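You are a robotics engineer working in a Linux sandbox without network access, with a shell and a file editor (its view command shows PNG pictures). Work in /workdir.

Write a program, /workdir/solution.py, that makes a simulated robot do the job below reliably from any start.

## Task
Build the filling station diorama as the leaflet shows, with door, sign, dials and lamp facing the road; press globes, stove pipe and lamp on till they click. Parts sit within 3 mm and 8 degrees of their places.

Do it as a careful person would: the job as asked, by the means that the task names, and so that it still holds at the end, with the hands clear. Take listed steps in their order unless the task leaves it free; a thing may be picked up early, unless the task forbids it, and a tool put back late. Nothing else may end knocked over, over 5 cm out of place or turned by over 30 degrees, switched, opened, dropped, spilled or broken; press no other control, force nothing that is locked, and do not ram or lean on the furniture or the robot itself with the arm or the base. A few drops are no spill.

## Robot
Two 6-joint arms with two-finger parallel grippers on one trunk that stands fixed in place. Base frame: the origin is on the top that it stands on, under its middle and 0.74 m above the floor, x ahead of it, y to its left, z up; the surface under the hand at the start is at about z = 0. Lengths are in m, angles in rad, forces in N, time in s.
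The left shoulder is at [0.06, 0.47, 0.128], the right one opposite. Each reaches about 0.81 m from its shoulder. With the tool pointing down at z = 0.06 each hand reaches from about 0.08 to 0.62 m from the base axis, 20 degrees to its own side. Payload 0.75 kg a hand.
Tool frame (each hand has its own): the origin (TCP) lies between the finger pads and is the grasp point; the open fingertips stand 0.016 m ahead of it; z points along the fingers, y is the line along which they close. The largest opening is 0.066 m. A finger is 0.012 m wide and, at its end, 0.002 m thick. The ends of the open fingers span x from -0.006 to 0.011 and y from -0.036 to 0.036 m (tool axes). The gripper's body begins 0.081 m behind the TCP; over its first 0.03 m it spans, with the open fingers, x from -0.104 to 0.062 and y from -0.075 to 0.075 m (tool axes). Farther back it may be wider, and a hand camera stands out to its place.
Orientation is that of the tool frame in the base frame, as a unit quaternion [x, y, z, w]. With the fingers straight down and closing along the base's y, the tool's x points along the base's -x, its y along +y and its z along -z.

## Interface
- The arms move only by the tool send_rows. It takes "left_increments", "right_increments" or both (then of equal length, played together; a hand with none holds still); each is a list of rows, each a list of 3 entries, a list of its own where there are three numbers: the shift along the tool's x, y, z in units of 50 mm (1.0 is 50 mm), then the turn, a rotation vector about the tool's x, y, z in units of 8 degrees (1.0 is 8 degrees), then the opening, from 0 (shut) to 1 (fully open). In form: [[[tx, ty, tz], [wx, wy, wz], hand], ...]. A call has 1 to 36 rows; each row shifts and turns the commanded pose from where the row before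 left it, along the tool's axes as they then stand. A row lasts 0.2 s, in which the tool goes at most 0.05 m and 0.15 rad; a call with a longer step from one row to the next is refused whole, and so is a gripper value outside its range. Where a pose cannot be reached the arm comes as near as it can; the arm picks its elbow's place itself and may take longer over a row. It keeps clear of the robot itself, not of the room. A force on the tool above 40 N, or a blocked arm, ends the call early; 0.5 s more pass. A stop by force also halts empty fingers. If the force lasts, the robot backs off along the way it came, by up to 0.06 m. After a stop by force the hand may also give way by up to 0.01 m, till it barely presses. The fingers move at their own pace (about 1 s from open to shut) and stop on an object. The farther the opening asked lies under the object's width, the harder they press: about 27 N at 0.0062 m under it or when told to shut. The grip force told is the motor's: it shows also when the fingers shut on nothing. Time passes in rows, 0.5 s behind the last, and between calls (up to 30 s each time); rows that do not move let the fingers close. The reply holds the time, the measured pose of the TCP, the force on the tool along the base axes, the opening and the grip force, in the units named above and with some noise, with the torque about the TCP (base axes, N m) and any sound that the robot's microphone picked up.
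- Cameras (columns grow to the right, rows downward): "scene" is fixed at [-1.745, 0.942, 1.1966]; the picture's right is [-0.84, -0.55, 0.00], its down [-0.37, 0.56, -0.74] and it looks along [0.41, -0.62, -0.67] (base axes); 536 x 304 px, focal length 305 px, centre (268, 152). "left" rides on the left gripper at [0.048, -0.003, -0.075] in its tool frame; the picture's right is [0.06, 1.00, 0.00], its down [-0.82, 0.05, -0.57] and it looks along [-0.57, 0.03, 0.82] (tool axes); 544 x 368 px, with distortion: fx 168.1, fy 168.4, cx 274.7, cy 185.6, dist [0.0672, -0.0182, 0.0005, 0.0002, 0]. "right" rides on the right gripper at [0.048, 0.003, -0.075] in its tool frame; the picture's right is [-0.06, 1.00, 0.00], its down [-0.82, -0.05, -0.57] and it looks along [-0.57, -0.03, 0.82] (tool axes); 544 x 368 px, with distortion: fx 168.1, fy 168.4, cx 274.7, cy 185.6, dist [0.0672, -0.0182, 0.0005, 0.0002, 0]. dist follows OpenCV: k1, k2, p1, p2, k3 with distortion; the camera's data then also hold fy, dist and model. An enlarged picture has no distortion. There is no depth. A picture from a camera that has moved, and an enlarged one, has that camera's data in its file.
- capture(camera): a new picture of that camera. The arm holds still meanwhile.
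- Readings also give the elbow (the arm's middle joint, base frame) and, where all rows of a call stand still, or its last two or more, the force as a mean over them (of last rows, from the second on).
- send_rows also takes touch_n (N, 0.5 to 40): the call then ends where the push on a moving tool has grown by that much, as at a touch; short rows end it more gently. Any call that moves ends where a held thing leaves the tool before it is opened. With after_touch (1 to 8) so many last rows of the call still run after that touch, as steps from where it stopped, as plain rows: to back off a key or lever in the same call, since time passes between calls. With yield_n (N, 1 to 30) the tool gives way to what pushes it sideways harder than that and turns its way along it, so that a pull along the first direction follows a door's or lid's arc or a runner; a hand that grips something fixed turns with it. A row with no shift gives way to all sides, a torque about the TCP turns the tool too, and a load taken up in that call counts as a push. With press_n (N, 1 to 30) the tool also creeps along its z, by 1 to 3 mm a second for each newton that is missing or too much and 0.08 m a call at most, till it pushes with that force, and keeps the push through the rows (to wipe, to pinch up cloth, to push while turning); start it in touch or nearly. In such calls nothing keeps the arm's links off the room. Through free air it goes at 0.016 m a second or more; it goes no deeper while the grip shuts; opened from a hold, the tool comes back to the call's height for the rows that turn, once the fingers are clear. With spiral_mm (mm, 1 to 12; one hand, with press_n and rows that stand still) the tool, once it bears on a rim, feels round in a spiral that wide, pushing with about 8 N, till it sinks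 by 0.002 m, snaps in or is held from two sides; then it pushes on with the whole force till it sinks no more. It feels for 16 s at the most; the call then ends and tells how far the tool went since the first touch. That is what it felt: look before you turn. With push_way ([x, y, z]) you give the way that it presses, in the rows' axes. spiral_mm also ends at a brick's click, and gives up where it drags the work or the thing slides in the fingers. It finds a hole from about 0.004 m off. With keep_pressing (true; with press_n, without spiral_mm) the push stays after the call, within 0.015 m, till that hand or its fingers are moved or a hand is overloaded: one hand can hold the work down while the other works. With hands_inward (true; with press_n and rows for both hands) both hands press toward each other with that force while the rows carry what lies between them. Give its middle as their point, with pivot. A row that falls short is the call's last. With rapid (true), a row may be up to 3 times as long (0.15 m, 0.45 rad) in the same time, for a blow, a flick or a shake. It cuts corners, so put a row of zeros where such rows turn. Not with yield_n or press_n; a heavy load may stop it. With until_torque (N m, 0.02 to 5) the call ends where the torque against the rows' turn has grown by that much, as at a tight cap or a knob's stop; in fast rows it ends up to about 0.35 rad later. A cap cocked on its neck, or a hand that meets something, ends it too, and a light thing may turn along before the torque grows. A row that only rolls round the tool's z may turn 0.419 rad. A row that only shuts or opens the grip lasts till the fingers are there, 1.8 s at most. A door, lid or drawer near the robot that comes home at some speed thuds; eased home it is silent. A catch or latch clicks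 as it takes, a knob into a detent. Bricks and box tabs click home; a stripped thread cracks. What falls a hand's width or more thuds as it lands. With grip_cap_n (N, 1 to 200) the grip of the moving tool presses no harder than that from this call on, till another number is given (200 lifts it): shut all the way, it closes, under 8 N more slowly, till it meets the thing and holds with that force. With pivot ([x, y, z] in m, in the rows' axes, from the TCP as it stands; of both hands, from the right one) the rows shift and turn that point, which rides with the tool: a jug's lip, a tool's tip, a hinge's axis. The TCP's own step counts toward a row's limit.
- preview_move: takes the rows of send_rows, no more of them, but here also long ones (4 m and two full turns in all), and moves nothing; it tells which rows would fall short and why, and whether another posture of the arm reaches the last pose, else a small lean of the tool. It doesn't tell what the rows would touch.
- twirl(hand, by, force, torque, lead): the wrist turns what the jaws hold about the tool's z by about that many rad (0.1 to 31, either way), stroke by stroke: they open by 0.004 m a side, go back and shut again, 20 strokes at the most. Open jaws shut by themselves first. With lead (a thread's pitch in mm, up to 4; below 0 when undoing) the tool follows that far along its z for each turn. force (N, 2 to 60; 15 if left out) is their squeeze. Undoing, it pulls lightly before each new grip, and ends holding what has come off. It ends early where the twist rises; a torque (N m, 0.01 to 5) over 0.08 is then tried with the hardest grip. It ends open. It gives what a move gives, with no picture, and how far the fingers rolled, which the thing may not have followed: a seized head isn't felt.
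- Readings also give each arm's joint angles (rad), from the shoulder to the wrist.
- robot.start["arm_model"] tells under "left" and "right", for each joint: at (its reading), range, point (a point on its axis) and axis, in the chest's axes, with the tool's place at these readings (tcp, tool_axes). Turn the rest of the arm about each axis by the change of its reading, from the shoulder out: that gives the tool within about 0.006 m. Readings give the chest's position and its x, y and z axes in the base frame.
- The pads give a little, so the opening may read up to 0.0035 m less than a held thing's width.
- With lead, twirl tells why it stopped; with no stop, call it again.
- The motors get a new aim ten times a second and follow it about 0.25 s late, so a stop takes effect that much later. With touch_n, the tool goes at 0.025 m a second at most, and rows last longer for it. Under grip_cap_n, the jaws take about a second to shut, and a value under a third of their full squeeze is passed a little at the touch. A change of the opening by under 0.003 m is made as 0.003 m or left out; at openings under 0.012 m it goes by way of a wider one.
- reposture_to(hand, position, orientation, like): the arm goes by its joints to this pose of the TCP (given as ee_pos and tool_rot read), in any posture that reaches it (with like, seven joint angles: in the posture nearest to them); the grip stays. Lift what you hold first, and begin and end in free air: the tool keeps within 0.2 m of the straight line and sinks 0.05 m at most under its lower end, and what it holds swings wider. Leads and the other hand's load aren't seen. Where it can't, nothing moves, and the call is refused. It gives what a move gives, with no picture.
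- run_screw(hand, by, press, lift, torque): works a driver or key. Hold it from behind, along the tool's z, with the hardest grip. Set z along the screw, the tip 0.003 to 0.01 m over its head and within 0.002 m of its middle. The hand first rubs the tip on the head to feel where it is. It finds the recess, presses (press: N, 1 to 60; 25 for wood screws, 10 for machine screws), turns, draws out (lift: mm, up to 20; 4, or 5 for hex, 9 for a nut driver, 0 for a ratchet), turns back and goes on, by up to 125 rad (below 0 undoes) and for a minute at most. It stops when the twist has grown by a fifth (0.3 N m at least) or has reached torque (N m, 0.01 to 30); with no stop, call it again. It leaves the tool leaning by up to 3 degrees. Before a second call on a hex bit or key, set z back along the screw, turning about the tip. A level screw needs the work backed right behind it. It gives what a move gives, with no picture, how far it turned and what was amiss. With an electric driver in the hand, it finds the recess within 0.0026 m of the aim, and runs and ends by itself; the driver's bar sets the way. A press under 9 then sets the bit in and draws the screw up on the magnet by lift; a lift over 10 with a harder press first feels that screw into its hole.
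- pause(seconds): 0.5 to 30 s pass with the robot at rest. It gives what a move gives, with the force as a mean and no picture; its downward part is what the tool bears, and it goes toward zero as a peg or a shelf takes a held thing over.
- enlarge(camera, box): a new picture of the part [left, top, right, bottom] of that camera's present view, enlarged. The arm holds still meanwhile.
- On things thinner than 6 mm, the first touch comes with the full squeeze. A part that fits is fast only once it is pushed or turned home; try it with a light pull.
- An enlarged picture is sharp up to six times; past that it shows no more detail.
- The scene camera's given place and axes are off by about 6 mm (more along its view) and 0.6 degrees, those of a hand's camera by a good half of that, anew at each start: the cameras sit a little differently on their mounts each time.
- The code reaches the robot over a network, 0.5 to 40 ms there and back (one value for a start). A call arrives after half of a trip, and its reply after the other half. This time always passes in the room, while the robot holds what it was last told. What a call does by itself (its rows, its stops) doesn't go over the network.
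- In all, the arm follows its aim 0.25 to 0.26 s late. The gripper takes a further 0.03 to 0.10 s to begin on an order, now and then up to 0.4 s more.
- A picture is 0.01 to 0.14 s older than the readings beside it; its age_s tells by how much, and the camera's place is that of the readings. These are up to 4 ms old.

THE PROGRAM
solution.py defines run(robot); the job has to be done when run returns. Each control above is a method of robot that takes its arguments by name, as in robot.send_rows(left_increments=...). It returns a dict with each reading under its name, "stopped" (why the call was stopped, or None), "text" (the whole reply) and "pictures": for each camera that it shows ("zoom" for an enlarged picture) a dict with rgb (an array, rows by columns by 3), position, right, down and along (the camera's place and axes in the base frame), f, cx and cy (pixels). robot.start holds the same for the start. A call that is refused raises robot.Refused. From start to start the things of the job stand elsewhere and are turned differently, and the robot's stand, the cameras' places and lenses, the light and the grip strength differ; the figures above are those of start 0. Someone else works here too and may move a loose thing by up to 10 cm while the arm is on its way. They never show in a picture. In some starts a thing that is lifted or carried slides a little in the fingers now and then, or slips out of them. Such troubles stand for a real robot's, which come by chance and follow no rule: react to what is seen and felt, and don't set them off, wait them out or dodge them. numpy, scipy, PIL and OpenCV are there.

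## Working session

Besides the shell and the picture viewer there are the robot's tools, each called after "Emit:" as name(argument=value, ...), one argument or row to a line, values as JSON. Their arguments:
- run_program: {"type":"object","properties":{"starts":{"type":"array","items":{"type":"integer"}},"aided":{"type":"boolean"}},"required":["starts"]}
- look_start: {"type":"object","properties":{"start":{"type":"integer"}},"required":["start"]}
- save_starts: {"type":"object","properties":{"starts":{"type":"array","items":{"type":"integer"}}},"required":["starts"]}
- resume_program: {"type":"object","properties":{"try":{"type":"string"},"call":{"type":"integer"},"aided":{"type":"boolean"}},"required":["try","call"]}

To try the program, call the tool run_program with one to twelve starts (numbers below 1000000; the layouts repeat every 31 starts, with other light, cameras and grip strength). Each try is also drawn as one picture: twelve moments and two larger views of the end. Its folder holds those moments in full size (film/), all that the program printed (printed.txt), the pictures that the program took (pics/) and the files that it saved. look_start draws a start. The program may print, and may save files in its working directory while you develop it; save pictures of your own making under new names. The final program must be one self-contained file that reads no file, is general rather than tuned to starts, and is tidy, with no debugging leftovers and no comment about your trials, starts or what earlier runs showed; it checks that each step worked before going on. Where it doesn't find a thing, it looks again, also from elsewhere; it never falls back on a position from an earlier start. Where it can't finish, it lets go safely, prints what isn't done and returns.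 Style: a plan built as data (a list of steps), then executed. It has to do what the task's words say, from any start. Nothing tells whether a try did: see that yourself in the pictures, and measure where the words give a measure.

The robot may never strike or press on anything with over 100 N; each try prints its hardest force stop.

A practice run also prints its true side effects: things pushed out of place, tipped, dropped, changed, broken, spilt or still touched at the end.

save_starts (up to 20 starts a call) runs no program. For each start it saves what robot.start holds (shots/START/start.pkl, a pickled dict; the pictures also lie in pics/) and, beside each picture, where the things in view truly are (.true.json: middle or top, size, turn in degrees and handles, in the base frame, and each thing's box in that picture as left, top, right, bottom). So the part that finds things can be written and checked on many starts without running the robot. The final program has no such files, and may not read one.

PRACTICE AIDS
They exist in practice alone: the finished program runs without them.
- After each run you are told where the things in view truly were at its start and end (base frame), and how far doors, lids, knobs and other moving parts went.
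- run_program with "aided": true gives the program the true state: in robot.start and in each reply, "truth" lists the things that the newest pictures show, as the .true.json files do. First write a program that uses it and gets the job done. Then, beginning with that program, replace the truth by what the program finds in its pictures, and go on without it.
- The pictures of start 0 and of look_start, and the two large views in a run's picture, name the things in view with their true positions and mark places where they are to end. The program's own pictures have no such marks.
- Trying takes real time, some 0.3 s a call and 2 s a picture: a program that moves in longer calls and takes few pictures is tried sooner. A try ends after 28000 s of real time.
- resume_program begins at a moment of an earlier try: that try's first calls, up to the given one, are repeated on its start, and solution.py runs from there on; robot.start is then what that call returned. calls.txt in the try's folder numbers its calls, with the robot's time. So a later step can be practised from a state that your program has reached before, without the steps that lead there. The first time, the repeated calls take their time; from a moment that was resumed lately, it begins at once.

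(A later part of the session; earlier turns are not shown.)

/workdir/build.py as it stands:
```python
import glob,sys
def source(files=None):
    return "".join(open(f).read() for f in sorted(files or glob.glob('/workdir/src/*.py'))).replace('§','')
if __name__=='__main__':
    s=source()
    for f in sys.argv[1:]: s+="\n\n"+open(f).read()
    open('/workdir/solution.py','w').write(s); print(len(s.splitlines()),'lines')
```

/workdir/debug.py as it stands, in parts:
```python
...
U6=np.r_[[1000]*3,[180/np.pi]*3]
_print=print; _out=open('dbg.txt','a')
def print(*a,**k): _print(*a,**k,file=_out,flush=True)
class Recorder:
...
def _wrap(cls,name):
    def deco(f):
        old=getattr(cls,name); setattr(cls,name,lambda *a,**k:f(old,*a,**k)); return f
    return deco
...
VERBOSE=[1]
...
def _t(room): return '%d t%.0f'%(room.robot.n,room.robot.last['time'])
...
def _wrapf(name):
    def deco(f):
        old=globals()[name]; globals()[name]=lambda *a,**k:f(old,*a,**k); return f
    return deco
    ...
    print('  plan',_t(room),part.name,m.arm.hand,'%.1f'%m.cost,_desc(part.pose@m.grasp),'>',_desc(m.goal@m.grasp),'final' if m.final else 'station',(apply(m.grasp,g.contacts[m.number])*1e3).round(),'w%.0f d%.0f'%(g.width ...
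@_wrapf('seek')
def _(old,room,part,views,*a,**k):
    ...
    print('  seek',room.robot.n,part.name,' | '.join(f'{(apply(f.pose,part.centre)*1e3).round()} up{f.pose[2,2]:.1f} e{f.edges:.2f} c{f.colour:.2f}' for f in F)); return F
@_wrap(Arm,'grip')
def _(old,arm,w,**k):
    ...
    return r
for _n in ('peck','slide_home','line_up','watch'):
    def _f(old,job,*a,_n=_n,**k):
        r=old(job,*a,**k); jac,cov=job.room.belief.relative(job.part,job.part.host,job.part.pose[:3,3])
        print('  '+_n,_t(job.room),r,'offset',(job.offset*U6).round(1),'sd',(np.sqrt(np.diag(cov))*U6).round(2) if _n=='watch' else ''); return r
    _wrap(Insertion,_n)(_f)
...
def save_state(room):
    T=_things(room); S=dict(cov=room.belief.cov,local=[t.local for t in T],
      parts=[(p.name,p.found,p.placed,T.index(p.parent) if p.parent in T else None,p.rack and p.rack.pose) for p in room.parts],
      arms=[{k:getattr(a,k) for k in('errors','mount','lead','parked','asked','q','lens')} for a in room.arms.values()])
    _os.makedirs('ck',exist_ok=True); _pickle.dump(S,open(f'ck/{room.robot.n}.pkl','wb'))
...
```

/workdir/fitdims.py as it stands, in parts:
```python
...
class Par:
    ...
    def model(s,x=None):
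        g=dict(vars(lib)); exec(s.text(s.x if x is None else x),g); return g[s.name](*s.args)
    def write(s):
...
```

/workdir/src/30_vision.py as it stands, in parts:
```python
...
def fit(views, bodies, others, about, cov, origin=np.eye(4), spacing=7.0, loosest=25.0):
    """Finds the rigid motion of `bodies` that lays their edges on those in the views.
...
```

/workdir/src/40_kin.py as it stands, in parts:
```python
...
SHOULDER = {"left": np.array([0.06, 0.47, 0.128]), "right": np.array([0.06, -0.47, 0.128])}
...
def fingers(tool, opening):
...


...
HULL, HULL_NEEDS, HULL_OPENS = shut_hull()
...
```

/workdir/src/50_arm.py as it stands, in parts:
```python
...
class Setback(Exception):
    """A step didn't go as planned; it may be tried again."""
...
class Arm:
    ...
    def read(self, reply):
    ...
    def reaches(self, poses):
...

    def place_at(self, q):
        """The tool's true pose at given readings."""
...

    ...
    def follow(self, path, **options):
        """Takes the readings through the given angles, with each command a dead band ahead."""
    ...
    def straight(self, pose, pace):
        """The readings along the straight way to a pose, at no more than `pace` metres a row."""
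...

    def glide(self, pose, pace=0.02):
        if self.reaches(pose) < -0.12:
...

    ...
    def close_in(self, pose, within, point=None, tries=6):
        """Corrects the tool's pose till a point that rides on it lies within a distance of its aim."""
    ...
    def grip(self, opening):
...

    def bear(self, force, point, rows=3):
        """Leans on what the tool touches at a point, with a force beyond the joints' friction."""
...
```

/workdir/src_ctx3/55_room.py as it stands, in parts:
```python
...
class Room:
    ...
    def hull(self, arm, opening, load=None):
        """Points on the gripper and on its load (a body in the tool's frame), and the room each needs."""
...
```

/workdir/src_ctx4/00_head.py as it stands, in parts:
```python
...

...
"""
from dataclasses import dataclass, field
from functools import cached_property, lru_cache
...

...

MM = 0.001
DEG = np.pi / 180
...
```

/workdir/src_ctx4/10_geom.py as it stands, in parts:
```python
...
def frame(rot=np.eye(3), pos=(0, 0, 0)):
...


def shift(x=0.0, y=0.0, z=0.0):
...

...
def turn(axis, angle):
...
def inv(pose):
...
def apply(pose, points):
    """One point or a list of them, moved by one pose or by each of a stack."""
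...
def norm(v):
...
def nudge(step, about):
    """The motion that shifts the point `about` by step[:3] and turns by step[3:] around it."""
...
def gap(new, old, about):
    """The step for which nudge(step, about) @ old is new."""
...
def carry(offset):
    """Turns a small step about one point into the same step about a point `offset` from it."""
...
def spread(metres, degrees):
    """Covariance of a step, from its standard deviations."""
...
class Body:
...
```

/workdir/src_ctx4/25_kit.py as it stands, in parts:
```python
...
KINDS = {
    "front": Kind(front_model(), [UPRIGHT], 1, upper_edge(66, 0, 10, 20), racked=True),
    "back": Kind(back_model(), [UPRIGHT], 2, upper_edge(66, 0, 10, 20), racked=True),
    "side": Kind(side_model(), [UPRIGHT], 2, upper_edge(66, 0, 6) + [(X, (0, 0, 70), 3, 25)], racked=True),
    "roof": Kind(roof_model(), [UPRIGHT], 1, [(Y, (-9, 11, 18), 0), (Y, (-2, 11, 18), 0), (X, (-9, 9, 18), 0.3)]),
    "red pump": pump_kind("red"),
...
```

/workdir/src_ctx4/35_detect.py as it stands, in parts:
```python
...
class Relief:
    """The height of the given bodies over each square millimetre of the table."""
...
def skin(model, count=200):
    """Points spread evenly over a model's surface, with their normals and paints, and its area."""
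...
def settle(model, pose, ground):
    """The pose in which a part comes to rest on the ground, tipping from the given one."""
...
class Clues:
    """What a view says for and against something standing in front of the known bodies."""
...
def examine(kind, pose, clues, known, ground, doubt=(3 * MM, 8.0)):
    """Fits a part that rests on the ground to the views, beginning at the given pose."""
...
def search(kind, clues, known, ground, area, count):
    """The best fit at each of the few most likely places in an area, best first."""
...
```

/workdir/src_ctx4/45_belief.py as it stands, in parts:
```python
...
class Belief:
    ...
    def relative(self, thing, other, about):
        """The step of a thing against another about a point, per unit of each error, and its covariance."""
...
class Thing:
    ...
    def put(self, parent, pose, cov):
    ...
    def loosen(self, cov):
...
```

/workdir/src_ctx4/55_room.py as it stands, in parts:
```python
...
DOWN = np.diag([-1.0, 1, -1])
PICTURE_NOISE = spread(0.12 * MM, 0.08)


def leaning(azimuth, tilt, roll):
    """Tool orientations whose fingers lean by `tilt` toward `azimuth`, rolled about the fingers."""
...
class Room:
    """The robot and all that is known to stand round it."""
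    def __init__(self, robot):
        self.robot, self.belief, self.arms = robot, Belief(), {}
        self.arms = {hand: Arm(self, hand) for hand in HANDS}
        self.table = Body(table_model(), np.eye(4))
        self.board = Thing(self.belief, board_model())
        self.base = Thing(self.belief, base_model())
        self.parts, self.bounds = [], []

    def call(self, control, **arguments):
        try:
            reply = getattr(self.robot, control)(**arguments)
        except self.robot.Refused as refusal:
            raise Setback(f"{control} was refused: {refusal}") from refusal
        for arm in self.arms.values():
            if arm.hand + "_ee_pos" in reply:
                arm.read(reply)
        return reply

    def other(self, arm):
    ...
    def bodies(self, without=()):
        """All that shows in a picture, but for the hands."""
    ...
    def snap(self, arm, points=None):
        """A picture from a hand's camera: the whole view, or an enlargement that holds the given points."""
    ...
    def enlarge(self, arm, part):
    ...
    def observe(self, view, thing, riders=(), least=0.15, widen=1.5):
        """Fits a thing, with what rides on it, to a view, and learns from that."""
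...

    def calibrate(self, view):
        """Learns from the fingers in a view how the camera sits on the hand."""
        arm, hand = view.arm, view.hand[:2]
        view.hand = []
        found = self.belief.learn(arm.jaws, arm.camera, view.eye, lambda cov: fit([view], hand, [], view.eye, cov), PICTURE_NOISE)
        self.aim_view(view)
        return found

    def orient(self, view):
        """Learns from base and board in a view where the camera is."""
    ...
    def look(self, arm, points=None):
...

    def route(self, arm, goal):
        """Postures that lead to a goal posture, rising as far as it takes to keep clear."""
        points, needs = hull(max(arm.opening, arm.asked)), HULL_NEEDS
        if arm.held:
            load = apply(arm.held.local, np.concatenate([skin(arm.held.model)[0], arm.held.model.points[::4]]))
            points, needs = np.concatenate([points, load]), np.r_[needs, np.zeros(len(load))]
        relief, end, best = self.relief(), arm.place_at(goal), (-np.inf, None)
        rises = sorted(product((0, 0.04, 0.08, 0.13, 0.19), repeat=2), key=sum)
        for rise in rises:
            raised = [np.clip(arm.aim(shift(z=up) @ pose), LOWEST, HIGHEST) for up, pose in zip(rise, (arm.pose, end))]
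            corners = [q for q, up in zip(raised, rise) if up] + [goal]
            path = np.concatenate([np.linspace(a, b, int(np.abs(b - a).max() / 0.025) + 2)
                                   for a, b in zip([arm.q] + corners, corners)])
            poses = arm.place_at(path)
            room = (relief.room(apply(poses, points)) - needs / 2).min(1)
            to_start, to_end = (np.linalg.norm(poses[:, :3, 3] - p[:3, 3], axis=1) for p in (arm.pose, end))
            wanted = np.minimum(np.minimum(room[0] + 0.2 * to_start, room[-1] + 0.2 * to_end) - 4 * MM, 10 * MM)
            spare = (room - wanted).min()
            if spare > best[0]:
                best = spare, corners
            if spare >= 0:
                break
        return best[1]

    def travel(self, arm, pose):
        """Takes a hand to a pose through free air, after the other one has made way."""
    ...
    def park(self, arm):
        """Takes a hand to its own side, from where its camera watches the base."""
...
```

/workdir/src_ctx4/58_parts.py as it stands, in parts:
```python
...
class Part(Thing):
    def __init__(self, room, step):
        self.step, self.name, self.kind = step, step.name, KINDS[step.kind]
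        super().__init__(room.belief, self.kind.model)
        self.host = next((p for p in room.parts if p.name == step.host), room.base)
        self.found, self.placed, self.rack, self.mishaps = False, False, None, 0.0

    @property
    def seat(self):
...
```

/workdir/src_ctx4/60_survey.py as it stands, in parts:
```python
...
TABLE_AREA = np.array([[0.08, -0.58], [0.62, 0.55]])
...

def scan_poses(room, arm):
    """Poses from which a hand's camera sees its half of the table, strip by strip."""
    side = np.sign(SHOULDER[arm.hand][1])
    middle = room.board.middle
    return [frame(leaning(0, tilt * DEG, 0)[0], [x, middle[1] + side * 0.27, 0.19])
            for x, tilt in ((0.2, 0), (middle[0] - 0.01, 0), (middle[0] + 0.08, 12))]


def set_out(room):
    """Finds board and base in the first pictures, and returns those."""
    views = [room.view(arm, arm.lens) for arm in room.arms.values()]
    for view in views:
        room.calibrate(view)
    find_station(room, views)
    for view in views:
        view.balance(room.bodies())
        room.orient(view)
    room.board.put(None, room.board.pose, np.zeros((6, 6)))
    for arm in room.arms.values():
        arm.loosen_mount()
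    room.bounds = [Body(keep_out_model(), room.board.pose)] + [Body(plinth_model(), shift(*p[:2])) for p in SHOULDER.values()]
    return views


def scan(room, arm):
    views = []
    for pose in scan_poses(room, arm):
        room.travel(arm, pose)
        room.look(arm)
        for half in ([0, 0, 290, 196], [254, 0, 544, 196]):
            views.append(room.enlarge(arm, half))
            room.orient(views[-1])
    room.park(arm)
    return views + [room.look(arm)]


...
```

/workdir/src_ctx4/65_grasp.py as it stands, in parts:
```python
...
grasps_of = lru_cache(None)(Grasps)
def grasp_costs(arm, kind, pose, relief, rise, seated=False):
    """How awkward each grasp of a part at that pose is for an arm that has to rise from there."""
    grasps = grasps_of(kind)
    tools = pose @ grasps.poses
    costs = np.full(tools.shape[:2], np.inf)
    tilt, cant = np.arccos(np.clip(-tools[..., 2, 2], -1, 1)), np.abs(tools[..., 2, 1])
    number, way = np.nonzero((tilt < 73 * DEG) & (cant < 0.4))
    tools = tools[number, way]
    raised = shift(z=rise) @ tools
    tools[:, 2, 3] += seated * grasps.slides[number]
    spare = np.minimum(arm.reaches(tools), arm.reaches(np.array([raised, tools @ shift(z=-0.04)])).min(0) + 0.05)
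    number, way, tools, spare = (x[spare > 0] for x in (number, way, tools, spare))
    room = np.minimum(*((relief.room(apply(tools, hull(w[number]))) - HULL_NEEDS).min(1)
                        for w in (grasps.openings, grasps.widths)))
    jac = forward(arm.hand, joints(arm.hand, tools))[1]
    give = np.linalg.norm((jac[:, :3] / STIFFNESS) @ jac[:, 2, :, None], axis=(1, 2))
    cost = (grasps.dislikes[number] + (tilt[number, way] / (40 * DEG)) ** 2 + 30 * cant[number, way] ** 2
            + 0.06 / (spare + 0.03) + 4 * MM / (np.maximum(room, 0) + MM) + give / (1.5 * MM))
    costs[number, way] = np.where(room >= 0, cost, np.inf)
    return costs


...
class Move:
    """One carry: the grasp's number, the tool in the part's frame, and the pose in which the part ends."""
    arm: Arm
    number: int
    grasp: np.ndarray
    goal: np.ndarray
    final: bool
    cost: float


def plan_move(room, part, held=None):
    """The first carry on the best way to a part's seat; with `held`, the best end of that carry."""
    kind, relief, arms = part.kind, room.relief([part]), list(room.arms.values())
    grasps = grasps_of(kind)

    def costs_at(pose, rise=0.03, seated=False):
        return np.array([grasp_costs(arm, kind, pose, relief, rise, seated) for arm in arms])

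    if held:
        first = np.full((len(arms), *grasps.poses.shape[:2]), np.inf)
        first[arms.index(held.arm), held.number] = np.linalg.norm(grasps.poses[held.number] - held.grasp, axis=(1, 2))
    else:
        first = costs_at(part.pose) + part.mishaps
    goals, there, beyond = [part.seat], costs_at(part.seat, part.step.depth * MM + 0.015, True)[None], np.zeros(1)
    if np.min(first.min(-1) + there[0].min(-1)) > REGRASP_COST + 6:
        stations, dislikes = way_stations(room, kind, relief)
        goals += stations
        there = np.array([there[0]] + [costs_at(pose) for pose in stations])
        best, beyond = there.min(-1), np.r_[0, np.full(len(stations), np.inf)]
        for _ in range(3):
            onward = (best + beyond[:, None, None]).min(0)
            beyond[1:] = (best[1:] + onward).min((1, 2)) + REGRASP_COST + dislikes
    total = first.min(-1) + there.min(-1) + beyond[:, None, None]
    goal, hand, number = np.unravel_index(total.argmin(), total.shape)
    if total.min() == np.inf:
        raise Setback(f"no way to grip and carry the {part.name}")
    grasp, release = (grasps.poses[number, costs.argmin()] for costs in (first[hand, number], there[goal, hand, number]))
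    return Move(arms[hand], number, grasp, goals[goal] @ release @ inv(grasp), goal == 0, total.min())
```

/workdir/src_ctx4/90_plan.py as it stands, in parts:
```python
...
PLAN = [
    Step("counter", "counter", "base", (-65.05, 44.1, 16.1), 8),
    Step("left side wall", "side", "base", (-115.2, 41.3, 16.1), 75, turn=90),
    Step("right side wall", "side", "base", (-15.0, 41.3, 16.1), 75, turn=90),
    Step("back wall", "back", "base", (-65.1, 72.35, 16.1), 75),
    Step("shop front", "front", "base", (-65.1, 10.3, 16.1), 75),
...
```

```bash
cd /workdir && python - <<'EOF'
def sub(path, old, new, count=1):
    s=open(path).read(); assert old in s, (path, old); open(path,'w').write(s.replace(old,new,count))
# room
sub('src/55_room.py','PICTURE_NOISE = spread(0.12 * MM, 0.08)\n','PICTURE_NOISE = spread(0.12 * MM, 0.08)\nCRUISING_HEIGHT = 0.1\n')
sub('src/55_room.py','self.parts, self.bounds = [], []','self.parts, self.bounds, self.clicks = [], [], 0')
sub('src/55_room.py','''                arm.read(reply)
        return reply''','''                arm.read(reply)
        self.clicks += "click" in reply["text"]
        return reply''')
sub('src/55_room.py','''    def calibrate(self, view):''','''    def regain(self, view, thing, jolt):
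        """Observes a thing that may have been jolted out of its believed pose by up to `jolt`."""
        axes = block_diag(*[thing.parent.pose[:3, :3]] * 2)
        known = 1.5 * (self.belief.relative(thing, view.arm.camera, thing.middle)[1] + PICTURE_NOISE)
        near, far = (fit([view], [Body(thing.model, thing.pose)], self.bodies([thing]), thing.middle, cov)
                     for cov in (known, known + axes @ jolt @ axes.T))
        if far.support > max(near.support + 0.08, 0.3) and far.count > 0.7 * near.count:
            thing.put(thing.parent, far.move @ thing.pose, jolt / 9 + axes.T @ known @ axes)
        return self.observe(view, thing)

    def calibrate(self, view):''')
s=open('src/55_room.py').read()
a=s.index('    def route(self'); b=s.index('            raised = [')
s=s[:a]+'''    def bulk(self, arm):
        """Points on a hand and its load, in the tool's frame, and the room that each needs."""
        points, needs = hull(max(arm.opening, arm.asked)), HULL_NEEDS
        if arm.held:
            load = apply(arm.held.local, np.concatenate([skin(arm.held.model)[0], arm.held.model.points[::4]]))
            points, needs = np.concatenate([points, load]), np.r_[needs, np.zeros(len(load))]
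        return points, needs

    def first_free(self, arm, poses):
        """The first of some poses that a hand reaches with room to spare, else the best of them."""
        points, needs = self.bulk(arm)
        room = (self.relief().room(apply(np.array(poses), points)) - needs).min(1)
        return poses[np.minimum(np.minimum(room / (8 * MM), arm.reaches(np.array(poses)) / 0.02), 1).argmax()]

    def route(self, arm, goal):
        """Postures that lead to a goal posture, rising as far as it takes to keep clear."""
        points, needs = self.bulk(arm)
        relief, end, best = self.relief(), arm.place_at(goal), (-np.inf, None)
        least = [max(CRUISING_HEIGHT - apply(pose, points)[:, 2].min(), 0) for pose in (arm.pose, end)]
        least = np.array(least) * (norm((end - arm.pose)[:2, 3]) > 0.1)
        for rise in np.maximum(sorted(product((0, 0.04, 0.08, 0.13, 0.19), repeat=2), key=sum), least):
'''+s[b:]
s=s.replace('corners = [q for q, up in zip(raised, rise) if up] + [goal]','corners = [q for q, up in zip(raised, rise) if up > 0.01] + [goal]')
open('src/55_room.py','w').write(s)

sub('src/58_parts.py','''        self.found, self.placed, self.rack, self.mishaps = False, False, None, 0.0
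''','''        self.found, self.placed, self.rack, self.move = False, False, None, None
        self.mishaps, self.refuted = 0.0, []
''')

s=open('src/60_survey.py').read()
a=s.index('def scan_poses'); b=s.index('def set_out')
s=s[:a]+s[b:]
a=s.index('def scan(')
s=s[:a]+'''def overlook(room, arm, pose):
    """The whole view from a pose, and enlargements of the ground before the fingers."""
    room.travel(arm, pose)
    room.look(arm)
    views = []
    for half in ([0, 0, 290, 196], [254, 0, 544, 196]):
        views.append(room.enlarge(arm, half))
        room.orient(views[-1])
    return views


def scan(room, inward=0.0):
    """Views of the whole table: each hand's camera sees its half, strip by strip."""
    views, middle = [], room.board.middle
    for arm in room.arms.values():
        y = middle[1] + np.sign(SHOULDER[arm.hand][1]) * (0.27 - inward)
        for x, tilt in ((0.2, 0), (middle[0] - 0.01, 0), (middle[0] + 0.08, 12)):
            views += overlook(room, arm, frame(leaning(0, tilt * DEG, 0)[0], [x, y, 0.19]))
        room.park(arm)
        views.append(room.look(arm))
    return views


def lay(room, part, pose, doubt=(1.5 * MM, 3.0)):
    """Notes that a part lies loose at a pose."""
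    shifts, turns = doubt
    part.put(room.board, pose, spread([shifts, shifts, 0.6 * MM], [1.0, 1.0, turns]) * (4 if part.kind.ball else 1))
    part.found, part.placed = True, False
    part.rack = Body(part.kind.rack, pose) if part.kind.racked else None


def setting(room, part):
    """What to look for of a loose part, the bodies round it, and the ground that it may lie on."""
    kind = part.kind.in_rack if part.kind.racked else part.kind
    return kind, room.bodies([part, part.rack]) + room.bounds, Relief([room.board, room.base])


def area_round(point, reach):
    return point[:2] + np.array([[-reach], [reach]])


def seek(room, part, views, area):
    """Looks for a part in some views, within an area. Places where it was sought in vain count less."""
    kind, known, ground = setting(room, part)
    finds = search(kind, [Clues(view, known) for view in views], known, ground, area, 3 + len(part.refuted))
    merits = [f.merit - 0.25 * sum(norm(apply(f.pose, part.centre) - place) < 0.015 for place in part.refuted) for f in finds]
    if max(merits, default=0) > 0.3:
        lay(room, part, finds[np.argmax(merits)].pose)


def take_stock(room, views):
    """Finds all loose parts anew in views of the table, the plainest ones first."""
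    loose = sorted((p for p in room.parts if not p.placed), key=lambda p: list(KINDS).index(p.step.kind))
    for part in loose:
        part.found, part.rack = False, None
    for part in loose:
        seek(room, part, views, TABLE_AREA)


def look_for(room, part):
    """Looks for a part round the place where it last was, then all over the table."""
    if part.parent:
        place = part.middle
        arm = min(room.arms.values(), key=lambda a: norm(SHOULDER[a.hand] - place))
        way = place - SHOULDER[arm.hand]
        views = []
        for swerve in (-0.5, 0.5):
            rot = leaning(np.arctan2(way[1], way[0]) + swerve, 15 * DEG, 0)[0]
            poses = [frame(rot, np.r_[place[:2], height] + 0.03 * rot[:, 0]) for height in (0.15, 0.19, 0.24)]
            views += overlook(room, arm, room.first_free(arm, poses))
        seek(room, part, views, area_round(place, 0.14))
    for inward in (0.1, -0.06, 0.2):
        if not part.found:
            take_stock(room, scan(room, inward))
    if not part.found:
        raise Setback(f"the {part.name} is nowhere to be seen")
'''
open('src/60_survey.py','w').write(s)

s=open('src/65_grasp.py').read()
s=s.replace('''    room = np.minimum(*((relief.room(apply(tools, hull(w[number]))) - HULL_NEEDS).min(1)
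                        for w in (grasps.openings, grasps.widths)))
''','''    stages = (0, grasps.widths), (0, grasps.openings), (-0.022, grasps.openings), (-0.045, grasps.openings)
    room = np.min([(relief.room(apply(tools @ shift(z=back), hull(w[number]))) - HULL_NEEDS).min(1) for back, w in stages], 0)
''')
s=s.replace('''    """One carry: the grasp's number, the tool in the part's frame, and the pose in which the part ends."""''','''    """One carry: the grasp's number, the tool in the part's frame, and the part's first and last pose."""''')
s=s.replace('''    goal: np.ndarray
    final: bool
    cost: float
''','''    origin: np.ndarray
    goal: np.ndarray
    final: bool
    cost: float
    failures: int = 0
''')
s=s.replace('''def plan_move(room, part, held=None):
    """The first carry on the best way to a part's seat; with `held`, the best end of that carry."""''','''def plan_move(room, part):
    """The first carry on the best way to a part's seat."""''')
a=s.index('    if held:'); b=s.index('    goals, there, beyond')
s=s[:a]+'    first = costs_at(part.pose) + part.mishaps\n'+s[b:]
s=s.replace('return Move(arms[hand], number, grasp, goals[goal]','return Move(arms[hand], number, grasp, part.pose, goals[goal]')
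s+='''

def shun(room, part):
    """Makes the grasp last chosen for a part, and those like it, less attractive."""
    unlike = np.linalg.norm(grasps_of(part.kind).poses - part.move.grasp, axis=(2, 3))
    same_arm = np.array([arm is part.move.arm for arm in room.arms.values()])
    part.mishaps = part.mishaps + 2.5 * same_arm[:, None, None] * np.exp(-(unlike / 0.4) ** 2)
'''
open('src/65_grasp.py','w').write(s)
EOF
cat > src/70_handle.py <<'EOF'


# ---------------------------------------------------------------- taking a part and putting it down

def corners(model, pose, margin):
    return apply(pose, np.array(list(product(*zip(model.low - margin, model.high + margin)))))


def apart(kind, pose, other):
    """How far any point of a part moves between two poses, at the best way round."""
    points = skin(kind.model)[0]
    return np.linalg.norm(apply(pose @ kind.ways_round, points) - apply(other, points), axis=2).max(1).min()


def lose(part, reason):
    part.found, part.rack = False, None
    raise Setback(f"the {part.name} {reason}")


def confirm(room, part, views):
    """Weighs how a part is believed to lie against other ways, in close views. Tells whether the belief stands."""
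    kind, known, ground = setting(room, part)
    clues = [Clues(view, known) for view in views]
    rivals = [part.pose]
    if kind.turns == 1:
        rivals.append(nudge(np.r_[0, 0, 0, np.pi * Z], part.middle) @ part.pose)
    rivals += [f.pose for f in search(kind, clues[-1:], known, ground, area_round(part.middle, 0.025), 1)]
    finds = [[examine(kind, pose, [c], known, ground) for c in clues] for pose in rivals]
    merits = np.array([np.mean([f.merit for f in row]) for row in finds]) + 0.06 * (np.arange(len(rivals)) == 0)
    pose = finds[merits.argmax()][-1].pose
    if merits.max() < 0.45:
        part.refuted.append(part.middle)
        lose(part, "is not where it was thought to be")
    stands = apart(kind, pose, part.pose) < 10 * MM
    lay(room, part, pose)
    room.observe(views[-1], part)
    return stands


def approach(room, part):
    """Chooses a grasp, and looks at the part from beside the way in and from that way itself."""
    for _ in range(4):
        move = part.move = plan_move(room, part)
        arm, tool = move.arm, part.pose @ move.grasp
        arm.asked = grasps_of(part.kind).openings[move.number]
        beside = [shift(z=up) @ tool @ shift(y=y, z=-0.06) for up in (0.01, 0.04, 0.08) for y in (0.05, -0.05)]
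        room.travel(arm, room.first_free(arm, beside))
        views = [room.look(arm, corners(part.model, part.pose, 0.022))]
        if confirm(room, part, views):
            room.travel(arm, part.pose @ move.grasp @ shift(z=-0.05))
            if confirm(room, part, views + [room.look(arm, corners(part.model, part.pose, 0.022))]):
                return
    raise Setback(f"it is not clear how the {part.name} lies")


def grasp(room, part):
    """Goes in from before a part and shuts the fingers on it."""
    move, grasps = part.move, grasps_of(part.kind)
    arm = move.arm
    arm.glide(part.pose @ move.grasp @ shift(z=-0.022))
    if not room.observe(room.snap(arm, corners(part.model, part.pose, 0.012)), part).support:
        raise Setback(f"the {part.name} does not show before the fingers")
    tool = part.pose @ move.grasp
    arm.close_in(tool @ shift(z=-0.018), 1.2 * MM)
    arm.glide(tool, 0.008)
    arm.close_in(tool, MM, tries=2)
    move.origin = part.pose
    arm.grip(0.0)
    if not -4.5 * MM < arm.opening - grasps.widths[move.number] < 2.5 * MM:
        raise Setback(f"the fingers did not close on the {part.name} as they should")
    contact = grasps.contacts[move.number]
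    off = gap(inv(arm.pose) @ move.origin, inv(move.grasp), contact) * [1, 0, 1, part.kind.ball, 1, part.kind.ball]
    part.put(arm, arm.pose @ nudge(off, contact) @ inv(move.grasp), np.zeros((6, 6)))
    part.loosen(in_hand_doubt(part))
    arm.held = part


def pick(room, part):
    approach(room, part)
    grasp(room, part)
    arm = part.move.arm
    arm.glide(shift(z=0.025) @ arm.pose, 0.008)
    check_hold(room, part)


def in_hand_doubt(part, shifts=0.6 * MM, swivel=2.0):
    """How far a part may have moved between the pads."""
    lever = carry(apply(part.local, part.centre) - grasps_of(part.kind).contacts[part.move.number])
    turns = [2 * swivel] * 3 if part.kind.ball else [1.5, swivel, 0.7]
    return lever @ spread([shifts, 0.3 * MM, shifts], turns) @ lever.T


def holds(arm):
    """Whether the fingers still stand as wide as what they took."""
    width = grasps_of(arm.held.kind).widths[arm.held.move.number]
    return arm.opening > max(0.5 * width, 2 * MM)


def check_hold(room, part):
    """Makes sure that a part is still in the fingers, and sees how it sits there."""
    arm = part.move.arm
    view = room.snap(arm, corners(part.model, part.pose, 0.012))
    if not holds(arm) or not room.regain(view, part, in_hand_doubt(part, 4 * MM, 10.0)).support:
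        raise Setback(f"the {part.name} does not show in the fingers")


def release(room, part, host):
    arm = part.move.arm
    arm.bear(np.zeros(3), part.middle)
    pose = part.pose
    arm.grip(grasps_of(part.kind).openings[part.move.number])
    arm.held = None
    part.put(host, pose, spread(0.7 * MM, 1.5))
    arm.glide(arm.pose @ shift(z=-0.04), 0.012)


def set_down(room, part):
    arm, goal = part.move.arm, part.move.goal
    room.travel(arm, shift(z=0.025) @ goal @ inv(part.local))
    room.look(arm)
    check_hold(room, part)
    arm.close_in(shift(z=4 * MM + 0.01 * part.kind.racked) @ goal @ inv(part.local), MM)
    arm.follow(arm.straight(shift(z=-1.5 * MM) @ goal @ inv(part.local), 0.002))
    release(room, part, room.board)
    lay(room, part, settle(part.model, part.pose, Relief([room.board, room.base])))
EOF
cat > src/75_insert.py <<'EOF'


# ---------------------------------------------------------------- putting a part in its place

class Insertion:
    """A held part on its way down onto its seat."""

    def __init__(self, room, part):
        self.room, self.part, self.arm = room, part, part.move.arm
        self.depth, self.slide = part.step.depth * MM, grasps_of(part.kind).slides[part.move.number]
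        self.way_round = min(part.kind.ways_round, key=lambda way: norm(part.seat @ way - part.move.goal))
        self.clicks = room.clicks

    def tool(self, height, aside=np.zeros(3)):
        """The tool's pose with the part at a height over its seat, and off it by (x, y, turn)."""
        return (self.part.seat @ shift(aside[0], aside[1], height) @ turn(Z, aside[2]) @ self.way_round
                @ inv(self.part.local))

    @property
    def offset(self):
        """The part's step from its seat, in the seat's axes."""
        return gap(inv(self.part.seat) @ self.part.pose, self.way_round, np.zeros(3))

    def watch(self, cameras):
        part, room = self.part, self.room
        place = part.seat @ shift(z=self.depth / 2)
        points = np.concatenate([corners(part.model, part.pose, 0.01), corners(part.model, place, 0.015)])
        for arm in cameras:
            view = room.look(arm, points)
            if part.host is not room.base:
                room.observe(view, part.host)
            room.observe(view, part)

    def line_up(self):
        arm, room = self.arm, self.room
        room.travel(arm, self.tool(self.depth + 0.025))
        self.part.loosen(in_hand_doubt(self.part) / 2)
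        room.look(arm)
        check_hold(room, self.part)
        self.watch([arm])
        arm.glide(self.tool(self.depth + 6 * MM), 0.008)
        self.watch([room.other(arm), arm])

    def peck(self, aside):
        """Lowers the part a little way. Tells whether it went in."""
        arm = self.arm
        arm.close_in(self.tool(self.depth + 2.5 * MM, aside), 0.6 * MM, self.part.pose[:3, 3], 4)
        arm.follow(arm.straight(self.tool(self.depth - 4.5 * MM, aside), 0.003))
        return self.offset[2] < self.depth - 2 * MM

    def enter(self):
        rng = np.random.default_rng(self.room.belief.cov.size + self.part.move.failures)
        for attempt in range(12):
            if self.peck(rng.normal(size=3) * min(attempt, 6) * [0.12 * MM, 0.12 * MM, 0.08 * DEG]):
                return
            if attempt % 4 == 3:
                self.arm.glide(self.tool(self.depth + 4 * MM))
                self.part.loosen(in_hand_doubt(self.part) / 2)
                self.watch([self.room.other(self.arm), self.arm])
        raise Setback(f"the {self.part.name} does not go in")

    def slide_home(self):
        arm = self.arm
        for _ in range(4):
            before = self.offset
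            arm.follow(arm.straight(self.tool(self.slide - 3 * MM, before[[0, 1, 5]]), 0.008))
            if self.offset[2] < self.slide + 0.8 * MM or self.offset[2] > before[2] - 0.5 * MM:
                break

    def press(self):
        for force in (6, 10, 14, 18, 22, 26, 30):
            if self.room.clicks > self.clicks:
                return
            self.arm.bear(-force * self.part.seat[:3, 2], self.part.pose[:3, 3])
        if self.room.clicks == self.clicks:
            raise Setback(f"the {self.part.name} did not click")

    def check(self):
        """Looks whether the part that was let go sits in its place."""
        room, part = self.room, self.part
        part.put(part.host, part.seat @ self.way_round, spread(0.6 * MM, [0.7, 0.7, 2.0]))
        for arm in (self.arm, room.other(self.arm)):
            view = room.look(arm, corners(part.model, part.pose, 0.02))
            found = room.regain(view, part, spread([2 * MM, 2 * MM, 5 * MM], 5.0))
            if arm is self.arm and not found.support:
                lose(part, "does not show in its place")
        if norm(self.offset[:3]) > 2.5 * MM or norm(self.offset[3:]) > 7 * DEG:
            raise Setback(f"the {part.name} does not sit right")


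def insert(room, part):
    job = Insertion(room, part)
    job.line_up()
    job.enter()
    job.slide_home()
    if part.step.clicks:
        job.press()
    release(room, part, part.host)
    job.check()
    part.placed = True
EOF
cat > src/80_job.py <<'EOF'


# ---------------------------------------------------------------- carrying out a step

def recover(room, part):
    """Brings hand and part to a state from which the step can go on."""
    move = part.move
    if move is None:
        return
    arm = move.arm
    move.failures += 1
    if arm.held and holds(arm):
        if move.failures > 1:
            move.goal, move.final = move.origin, False
            shun(room, part)
        seated = norm((part.pose - part.seat)[:2, 3]) < 0.01
        arm.glide(shift(z=max(seated * (part.seat[2, 3] + part.step.depth * MM - part.pose[2, 3]), 0) + 0.015) @ arm.pose, 0.01)
        return
    if arm.held:
        part.put(room.board, part.pose, np.zeros((6, 6)))
        arm.held, part.found, part.rack = None, False, None
    else:
        shun(room, part)
    part.move = None
    arm.grip(max(arm.asked, grasps_of(part.kind).openings[move.number]))
    arm.glide(arm.pose @ shift(z=-0.03), 0.012)


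def install(room, part):
    """Brings one part to its seat, by way of other places and grasps if need be."""
    setbacks = 0
    while not part.placed and setbacks < 7:
        try:
            if not isinstance(part.parent, Arm):
                if not part.found:
                    look_for(room, part)
                pick(room, part)
            (insert if part.move.final else set_down)(room, part)
            setbacks += 0.5
        except Setback as setback:
            print(f"Setback: {setback}.")
            setbacks += 1
            with suppress(Setback):
                recover(room, part)


def stand_clear(room):
    """Puts back what a hand still holds, and takes both hands away."""
    for arm in room.arms.values():
        if arm.held:
            arm.held.move.goal = arm.held.move.origin
            with suppress(Setback):
                set_down(room, arm.held)
    for arm in room.arms.values():
        with suppress(Setback):
            room.park(arm)
EOF
cat >> src/90_plan.py <<'EOF'


def run(robot):
    room = Room(robot)
    for step in PLAN:
        room.parts.append(Part(room, step))
    try:
        take_stock(room, set_out(room) + scan(room))
        for part in room.parts:
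            install(room, part)
            if not part.placed:
                break
    except Setback as setback:
        print(f"Setback: {setback}.")
    stand_clear(room)
    missing = [part.name for part in room.parts if not part.placed]
    print(f"Not done: {', '.join(missing)}." if missing else "The filling station is built.")
EOF
sed -i 's/^from dataclasses import/from contextlib import suppress\nfrom dataclasses import/' src/00_head.py
python - <<'EOF'
s=open('/workdir/debug.py').read()
a=s.index("@_wrapf('seek')"); b=s.index("@_wrap(Arm,'grip')")
s=s[:a]+'''@_wrapf('search')
def _(old,kind,*a,**k):
    F=old(kind,*a,**k)
    print('  search',_cur[0],' | '.join(f'{(apply(f.pose,kind.model.middle)*1e3).round()} up{f.pose[2,2]:.1f} e{f.edges:.2f} c{f.colour:.2f}' for f in F)); return F
_cur=['']; _ex=[]
@_wrapf('setting')
def _(old,room,part): _cur[0]='%d %s'%(room.robot.n,part.name); return old(room,part)
@_wrapf('examine')
def _(old,kind,pose,clues,*a,**k):
    f=old(kind,pose,clues,*a,**k)
    if _sys._getframe(2).f_code.co_name in('confirm','<listcomp>'): _ex.append('%.2f/%.2f'%(f.edges,f.colour))
    return f
@_wrapf('confirm')
def _(old,room,part,views):
    _ex.clear(); p=part.pose
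    try: r=old(room,part,views); return r
    finally: print('  confirm',_t(room),part.name,' '.join(_ex),'moved',(gap(part.pose,p,part.middle)*U6).round(1))
@_wrap(Room,'regain')
def _(old,room,view,thing,*a,**k):
    p=thing.pose; f=old(room,view,thing,*a,**k); print('  regain',_t(room),thing.name,'sup %.2f n %d'%(f.support,f.count),'moved',(gap(thing.pose,p,thing.middle)*U6).round(1)); return f
@_wrapf('install')
def _(old,room,part):
    print('STEP',_t(room),'cpu %.0f'%_time.process_time(),part.name); save_state(room); old(room,part)
    if not part.placed: print('FAILED',part.name)
'''+s[b:]
s=s.replace("for _n in ('peck','slide_home','line_up','watch'):","for _n in ('peck','slide_home','watch','press','check'):")
s=s.replace('''        r=old(job,*a,**k); jac,cov=job.room.belief.relative(job.part,job.part.host,job.part.pose[:3,3])
        print(''','''      r='X'
      try: r=old(job,*a,**k); return r
      finally:
        jac,cov=job.room.belief.relative(job.part,job.part.host,job.part.pose[:3,3])
        print(''').replace("if _n=='watch' else ''); return r","if _n=='watch' else '')")
s=s.replace("            return reply\n","            if name=='send_rows' and any(w in reply['text'] for w in('ound','click','thud','hear')): print('   SOUND',s.n,repr(reply['text'][-300:]))\n            return reply\n")
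open('/workdir/debug.py','w').write(s)
EOF
cat > x4.py <<'EOF'
def run(robot):
    import traceback
    robot=Recorder(robot); room=Room(robot); VERBOSE[0]=0
    for s in PLAN: room.parts.append(Part(room,s))
    try:
        take_stock(room,set_out(room)+scan(room)); VERBOSE[0]=1
        for part in room.parts:
            if part.host is room.base or part.host.placed: install(room,part)
            if not part.placed: stand_clear(room)
    except Exception: print(traceback.format_exc())
    stand_clear(room); print('END',_t(room),'cpu %.0f'%_time.process_time(),robot.spent)
    _print('missing',[p.name for p in room.parts if not p.placed])
EOF
python build.py debug.py x4.py && (time timeout 550 python fake.py 1) 2>&1 | tail -5; grep -v '^    ' runs/999_start1/dbg.txt | head -60
```

```text
2315 lines

real	9m10.013s
user	12m28.271s
sys	0m9.015s
   SOUND 1 'click'
   SOUND 2 'click'
   SOUND 10 'click'
   SOUND 28 'click'
  search 29 shop front [355. 216.  47.] up1.0 e0.49 c0.26 | [ 87. 406.  38.] up1.0 e0.00 c0.00 | [  90. -377.   38.] up1.0 e0.00 c0.00
  search 29 back wall [485. 310.  47.] up1.0 e0.85 c0.48 | [485. 334.  47.] up1.0 e0.32 c0.19 | [342. 353.  47.] up1.0 e0.36 c0.01
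  search 29 left side wall [341. 337.  47.] up1.0 e0.81 c0.14 | [413. 336.  47.] up1.0 e0.74 c0.25 | [101. 408.  38.] up1.0 e0.00 c0.02
  search 29 right side wall [413. 336.  47.] up1.0 e0.74 c0.25 | [ 104. -411.   38.] up1.0 e0.00 c0.04 | [105. 415.  38.] up1.0 e0.00 c0.01
  search 29 roof [ 459. -289.   20.] up1.0 e0.76 c0.78 | [ 480. -284.   20.] up1.0 e0.07 c-0.01 | [107. 443.  11.] up1.0 e0.00 c0.09
  search 29 red pump [ 182. -254.   12.] up-0.0 e0.87 c0.49 | [ 326. -229.   17.] up-0.0 e0.05 c0.11 | [ 329. -262.   17.] up-0.0 e0.05 c0.10
  search 29 yellow pump [ 263. -176.   39.] up1.0 e0.71 c0.38 | [209. 310.  13.] up-0.2 e0.46 c0.31 | [ 329. -256.   17.] up0.0 e0.04 c0.09
  search 29 oil drum [ 275. -437.   11.] up-0.0 e0.78 c0.84 | [ 275. -437.   11.] up-0.0 e0.77 c0.83 | [ 275. -437.   11.] up-0.0 e0.77 c0.83
  search 29 counter [208. 308.  20.] up1.0 e0.85 c0.43 | [486. 200.  24.] up-1.0 e0.17 c-0.25 | [258. 187.  24.] up-1.0 e0.09 c-0.19
  search 29 pump island [ 330. -231.   18.] up1.0 e0.84 c0.95 | [ 330. -231.   18.] up1.0 e0.84 c0.91 | [  95. -388.   10.] up1.0 e0.00 c0.48
  search 29 lamp [ 390. -403.   14.] up0.1 e0.84 c0.69 | [ 390. -403.   14.] up0.1 e0.84 c0.69 | [ 390. -403.   14.] up0.1 e0.83 c0.68
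  search 29 fence [255. 208.  29.] up1.0 e0.43 c0.22 | [125. 411.  20.] up1.0 e0.00 c0.91 | [ 125. -406.   20.] up1.0 e0.00 c0.75
  search 29 sign [484. 200.  24.] up1.0 e0.68 c0.39 | [ 125. -414.   15.] up1.0 e0.00 c0.92 | [128. 411.  15.] up1.0 e0.00 c0.81
  search 29 stove pipe [ 254. -336.   17.] up0.0 e0.91 c0.55 | [ 254. -336.   17.] up0.0 e0.91 c0.55 | [ 254. -336.   17.] up0.0 e0.90 c0.55
  search 29 red pump's globe [200. 259.   9.] up0.2 e0.49 c0.00 | [ 332. -253.   18.] up0.2 e0.46 c-0.01 | [ 327. -212.   18.] up0.2 e0.45 c-0.01
  search 29 yellow pump's globe [ 332. -253.   18.] up0.2 e0.46 c-0.01 | [ 327. -212.   18.] up0.2 e0.45 c-0.01 | [486. 173.  22.] up-1.0 e0.31 c-0.28
STEP 29 t29 cpu 46 counter
  plan 29 t29 counter left 4.7 tilt  8 az   23 cam up > tilt  6 az   89 cam lo final [ 0.  0. 21.] w18 d6
  search 31 counter [208. 308.  20.] up1.0 e0.84 c0.58
  confirm 31 t34 counter 0.84/0.58 0.84/0.58 moved [-0.   0.3 -0.   0.4  0.  -0.5]
  search 33 counter [208. 309.  20.] up1.0 e0.83 c0.50
  confirm 33 t35 counter 0.84/0.58 0.83/0.47 0.83/0.61 0.83/0.50 moved [-0.   0.1 -0.6 -0.5 -0.2 -0. ]
   SOUND 38 'click'
   SOUND 39 'click'
   SOUND 40 'click'
   SOUND 41 'click'
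   SOUND 42 'click'
   SOUND 43 'click'
  grip 45 t44 0.0 -> 18.2 F 0 moved [0. 0. 0. 0. 0. 0.]
  regain 47 t46 counter sup 0.85 n 69 moved [-0.1  0.   0.1 -0.5 -0.3  0. ]
  regain 51 t59 counter sup 0.89 n 69 moved [-0.  -0.   0.  -0.1  0.4  0.1]
  watch 52 t59 None offset [-0.3 -1.2 44.7  0.6 -1.3  0.2] sd [0.23 0.19 0.24 0.23 0.41 0.25]
   SOUND 53 'click'
  watch 55 t61 None offset [-2.  -2.2  0.2 -0.8  1.3 -0.1] sd [0.23 0.21 0.23 0.23 0.41 0.28]
   SOUND 56 'click'
   SOUND 58 'click'
  peck 60 t65 False offset [ 0.1  1.1 13.8  0.5 -1.   0.3] sd 
   SOUND 62 'click'
   SOUND 64 'click'
  peck 65 t70 True offset [ -2.   -2.6 -10.5  -0.8   1.3  -0.4] sd 
  slide_home 66 t71 None offset [-2.1 -2.2  0.4  0.2 -0.3 -0.3] sd 
  bear 67 t72 [0. 0. 0.] read [0 0 0] moved [-0.3 -0.  -3.4  0.3  0.2 -0.1] {}
   SOUND 68 'click'
  grip 68 t73 29.2 -> 29.2 F 0 moved [0. 0. 0. 0. 0. 0.]
   SOUND 69 'click'
  regain 70 t75 counter sup 0.85 n 62 moved [-2.9  2.3 -3.3  0.1  0.3 -0.4]
  regain 71 t75 counter sup 0.76 n 30 moved [-0.  -0.   0.1 -0.   0.1  0. ]
  check 71 t75 X offset [-2.2 -3.  -3.2 -0.4  0.  -0.4] sd 
Setback: the counter does not sit right.
   SOUND 72 'click'
  grip 72 t76 29.2 -> 29.2 F 0 moved [0. 0. 0. 0. 0. 0.]
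   SOUND 73 'click'
  plan 73 t77 counter left 5.3 tilt  0 az  171 cam up > tilt  0 az   69 cam lo final [ 0.  0. 21.] w18 d6
  search 76 counter [421.  59.  41.] up1.0 e0.61 c0.47
  confirm 76 t87 counter 0.83/0.52 0.83/0.52 moved [-0.3  0.1  0.8  0.1 -0.5 -0.2]
  search 78 counter [421.  60.  48.] up1.0 e0.52 c0.30
```

```bash
cd /workdir && grep -c . runs/999_start1/dbg.txt; grep -n -A8 Traceback runs/999_start1/dbg.txt | head -30; grep -E '^(STEP|Setback|FAILED)' runs/999_start1/dbg.txt | cut -c1-100| head -40
```

```text
1787
STEP 29 t29 cpu 46 counter
Setback: the counter does not sit right.
Setback: the counter does not sit right.
Setback: the counter does not sit right.
Setback: the counter does not sit right.
Setback: the counter does not sit right.
Setback: the counter does not sit right.
Setback: it is not clear how the counter lies.
FAILED counter
STEP 297 t332 cpu 156 left side wall
Setback: the left side wall does not sit right.
Setback: the left side wall is not where it was thought to be.
STEP 415 t466 cpu 215 right side wall
Setback: the right side wall is nowhere to be seen.
Setback: the right side wall is nowhere to be seen.
Setback: the right side wall is nowhere to be seen.
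Setback: the right side wall is nowhere to be seen.
```

```bash
cd /workdir && python - <<'EOF'
def sub(path, old, new, count=1):
    s=open(path).read(); assert old in s, (path, old); open(path,'w').write(s.replace(old,new,count))
sub('src/60_survey.py','''    if not part.found:
        raise Setback(f"the {part.name} is nowhere to be seen")
''','''    return part.found
''')
sub('src/80_job.py','''                if not part.found:
                    look_for(room, part)
''','''                if not part.found and not look_for(room, part):
                    print(f"The {part.name} is nowhere to be seen.")
                    return
''')
sub('src/80_job.py','setbacks < 7','setbacks < 4')
EOF
python build.py debug.py x4.py
```

```text
2315 lines
```

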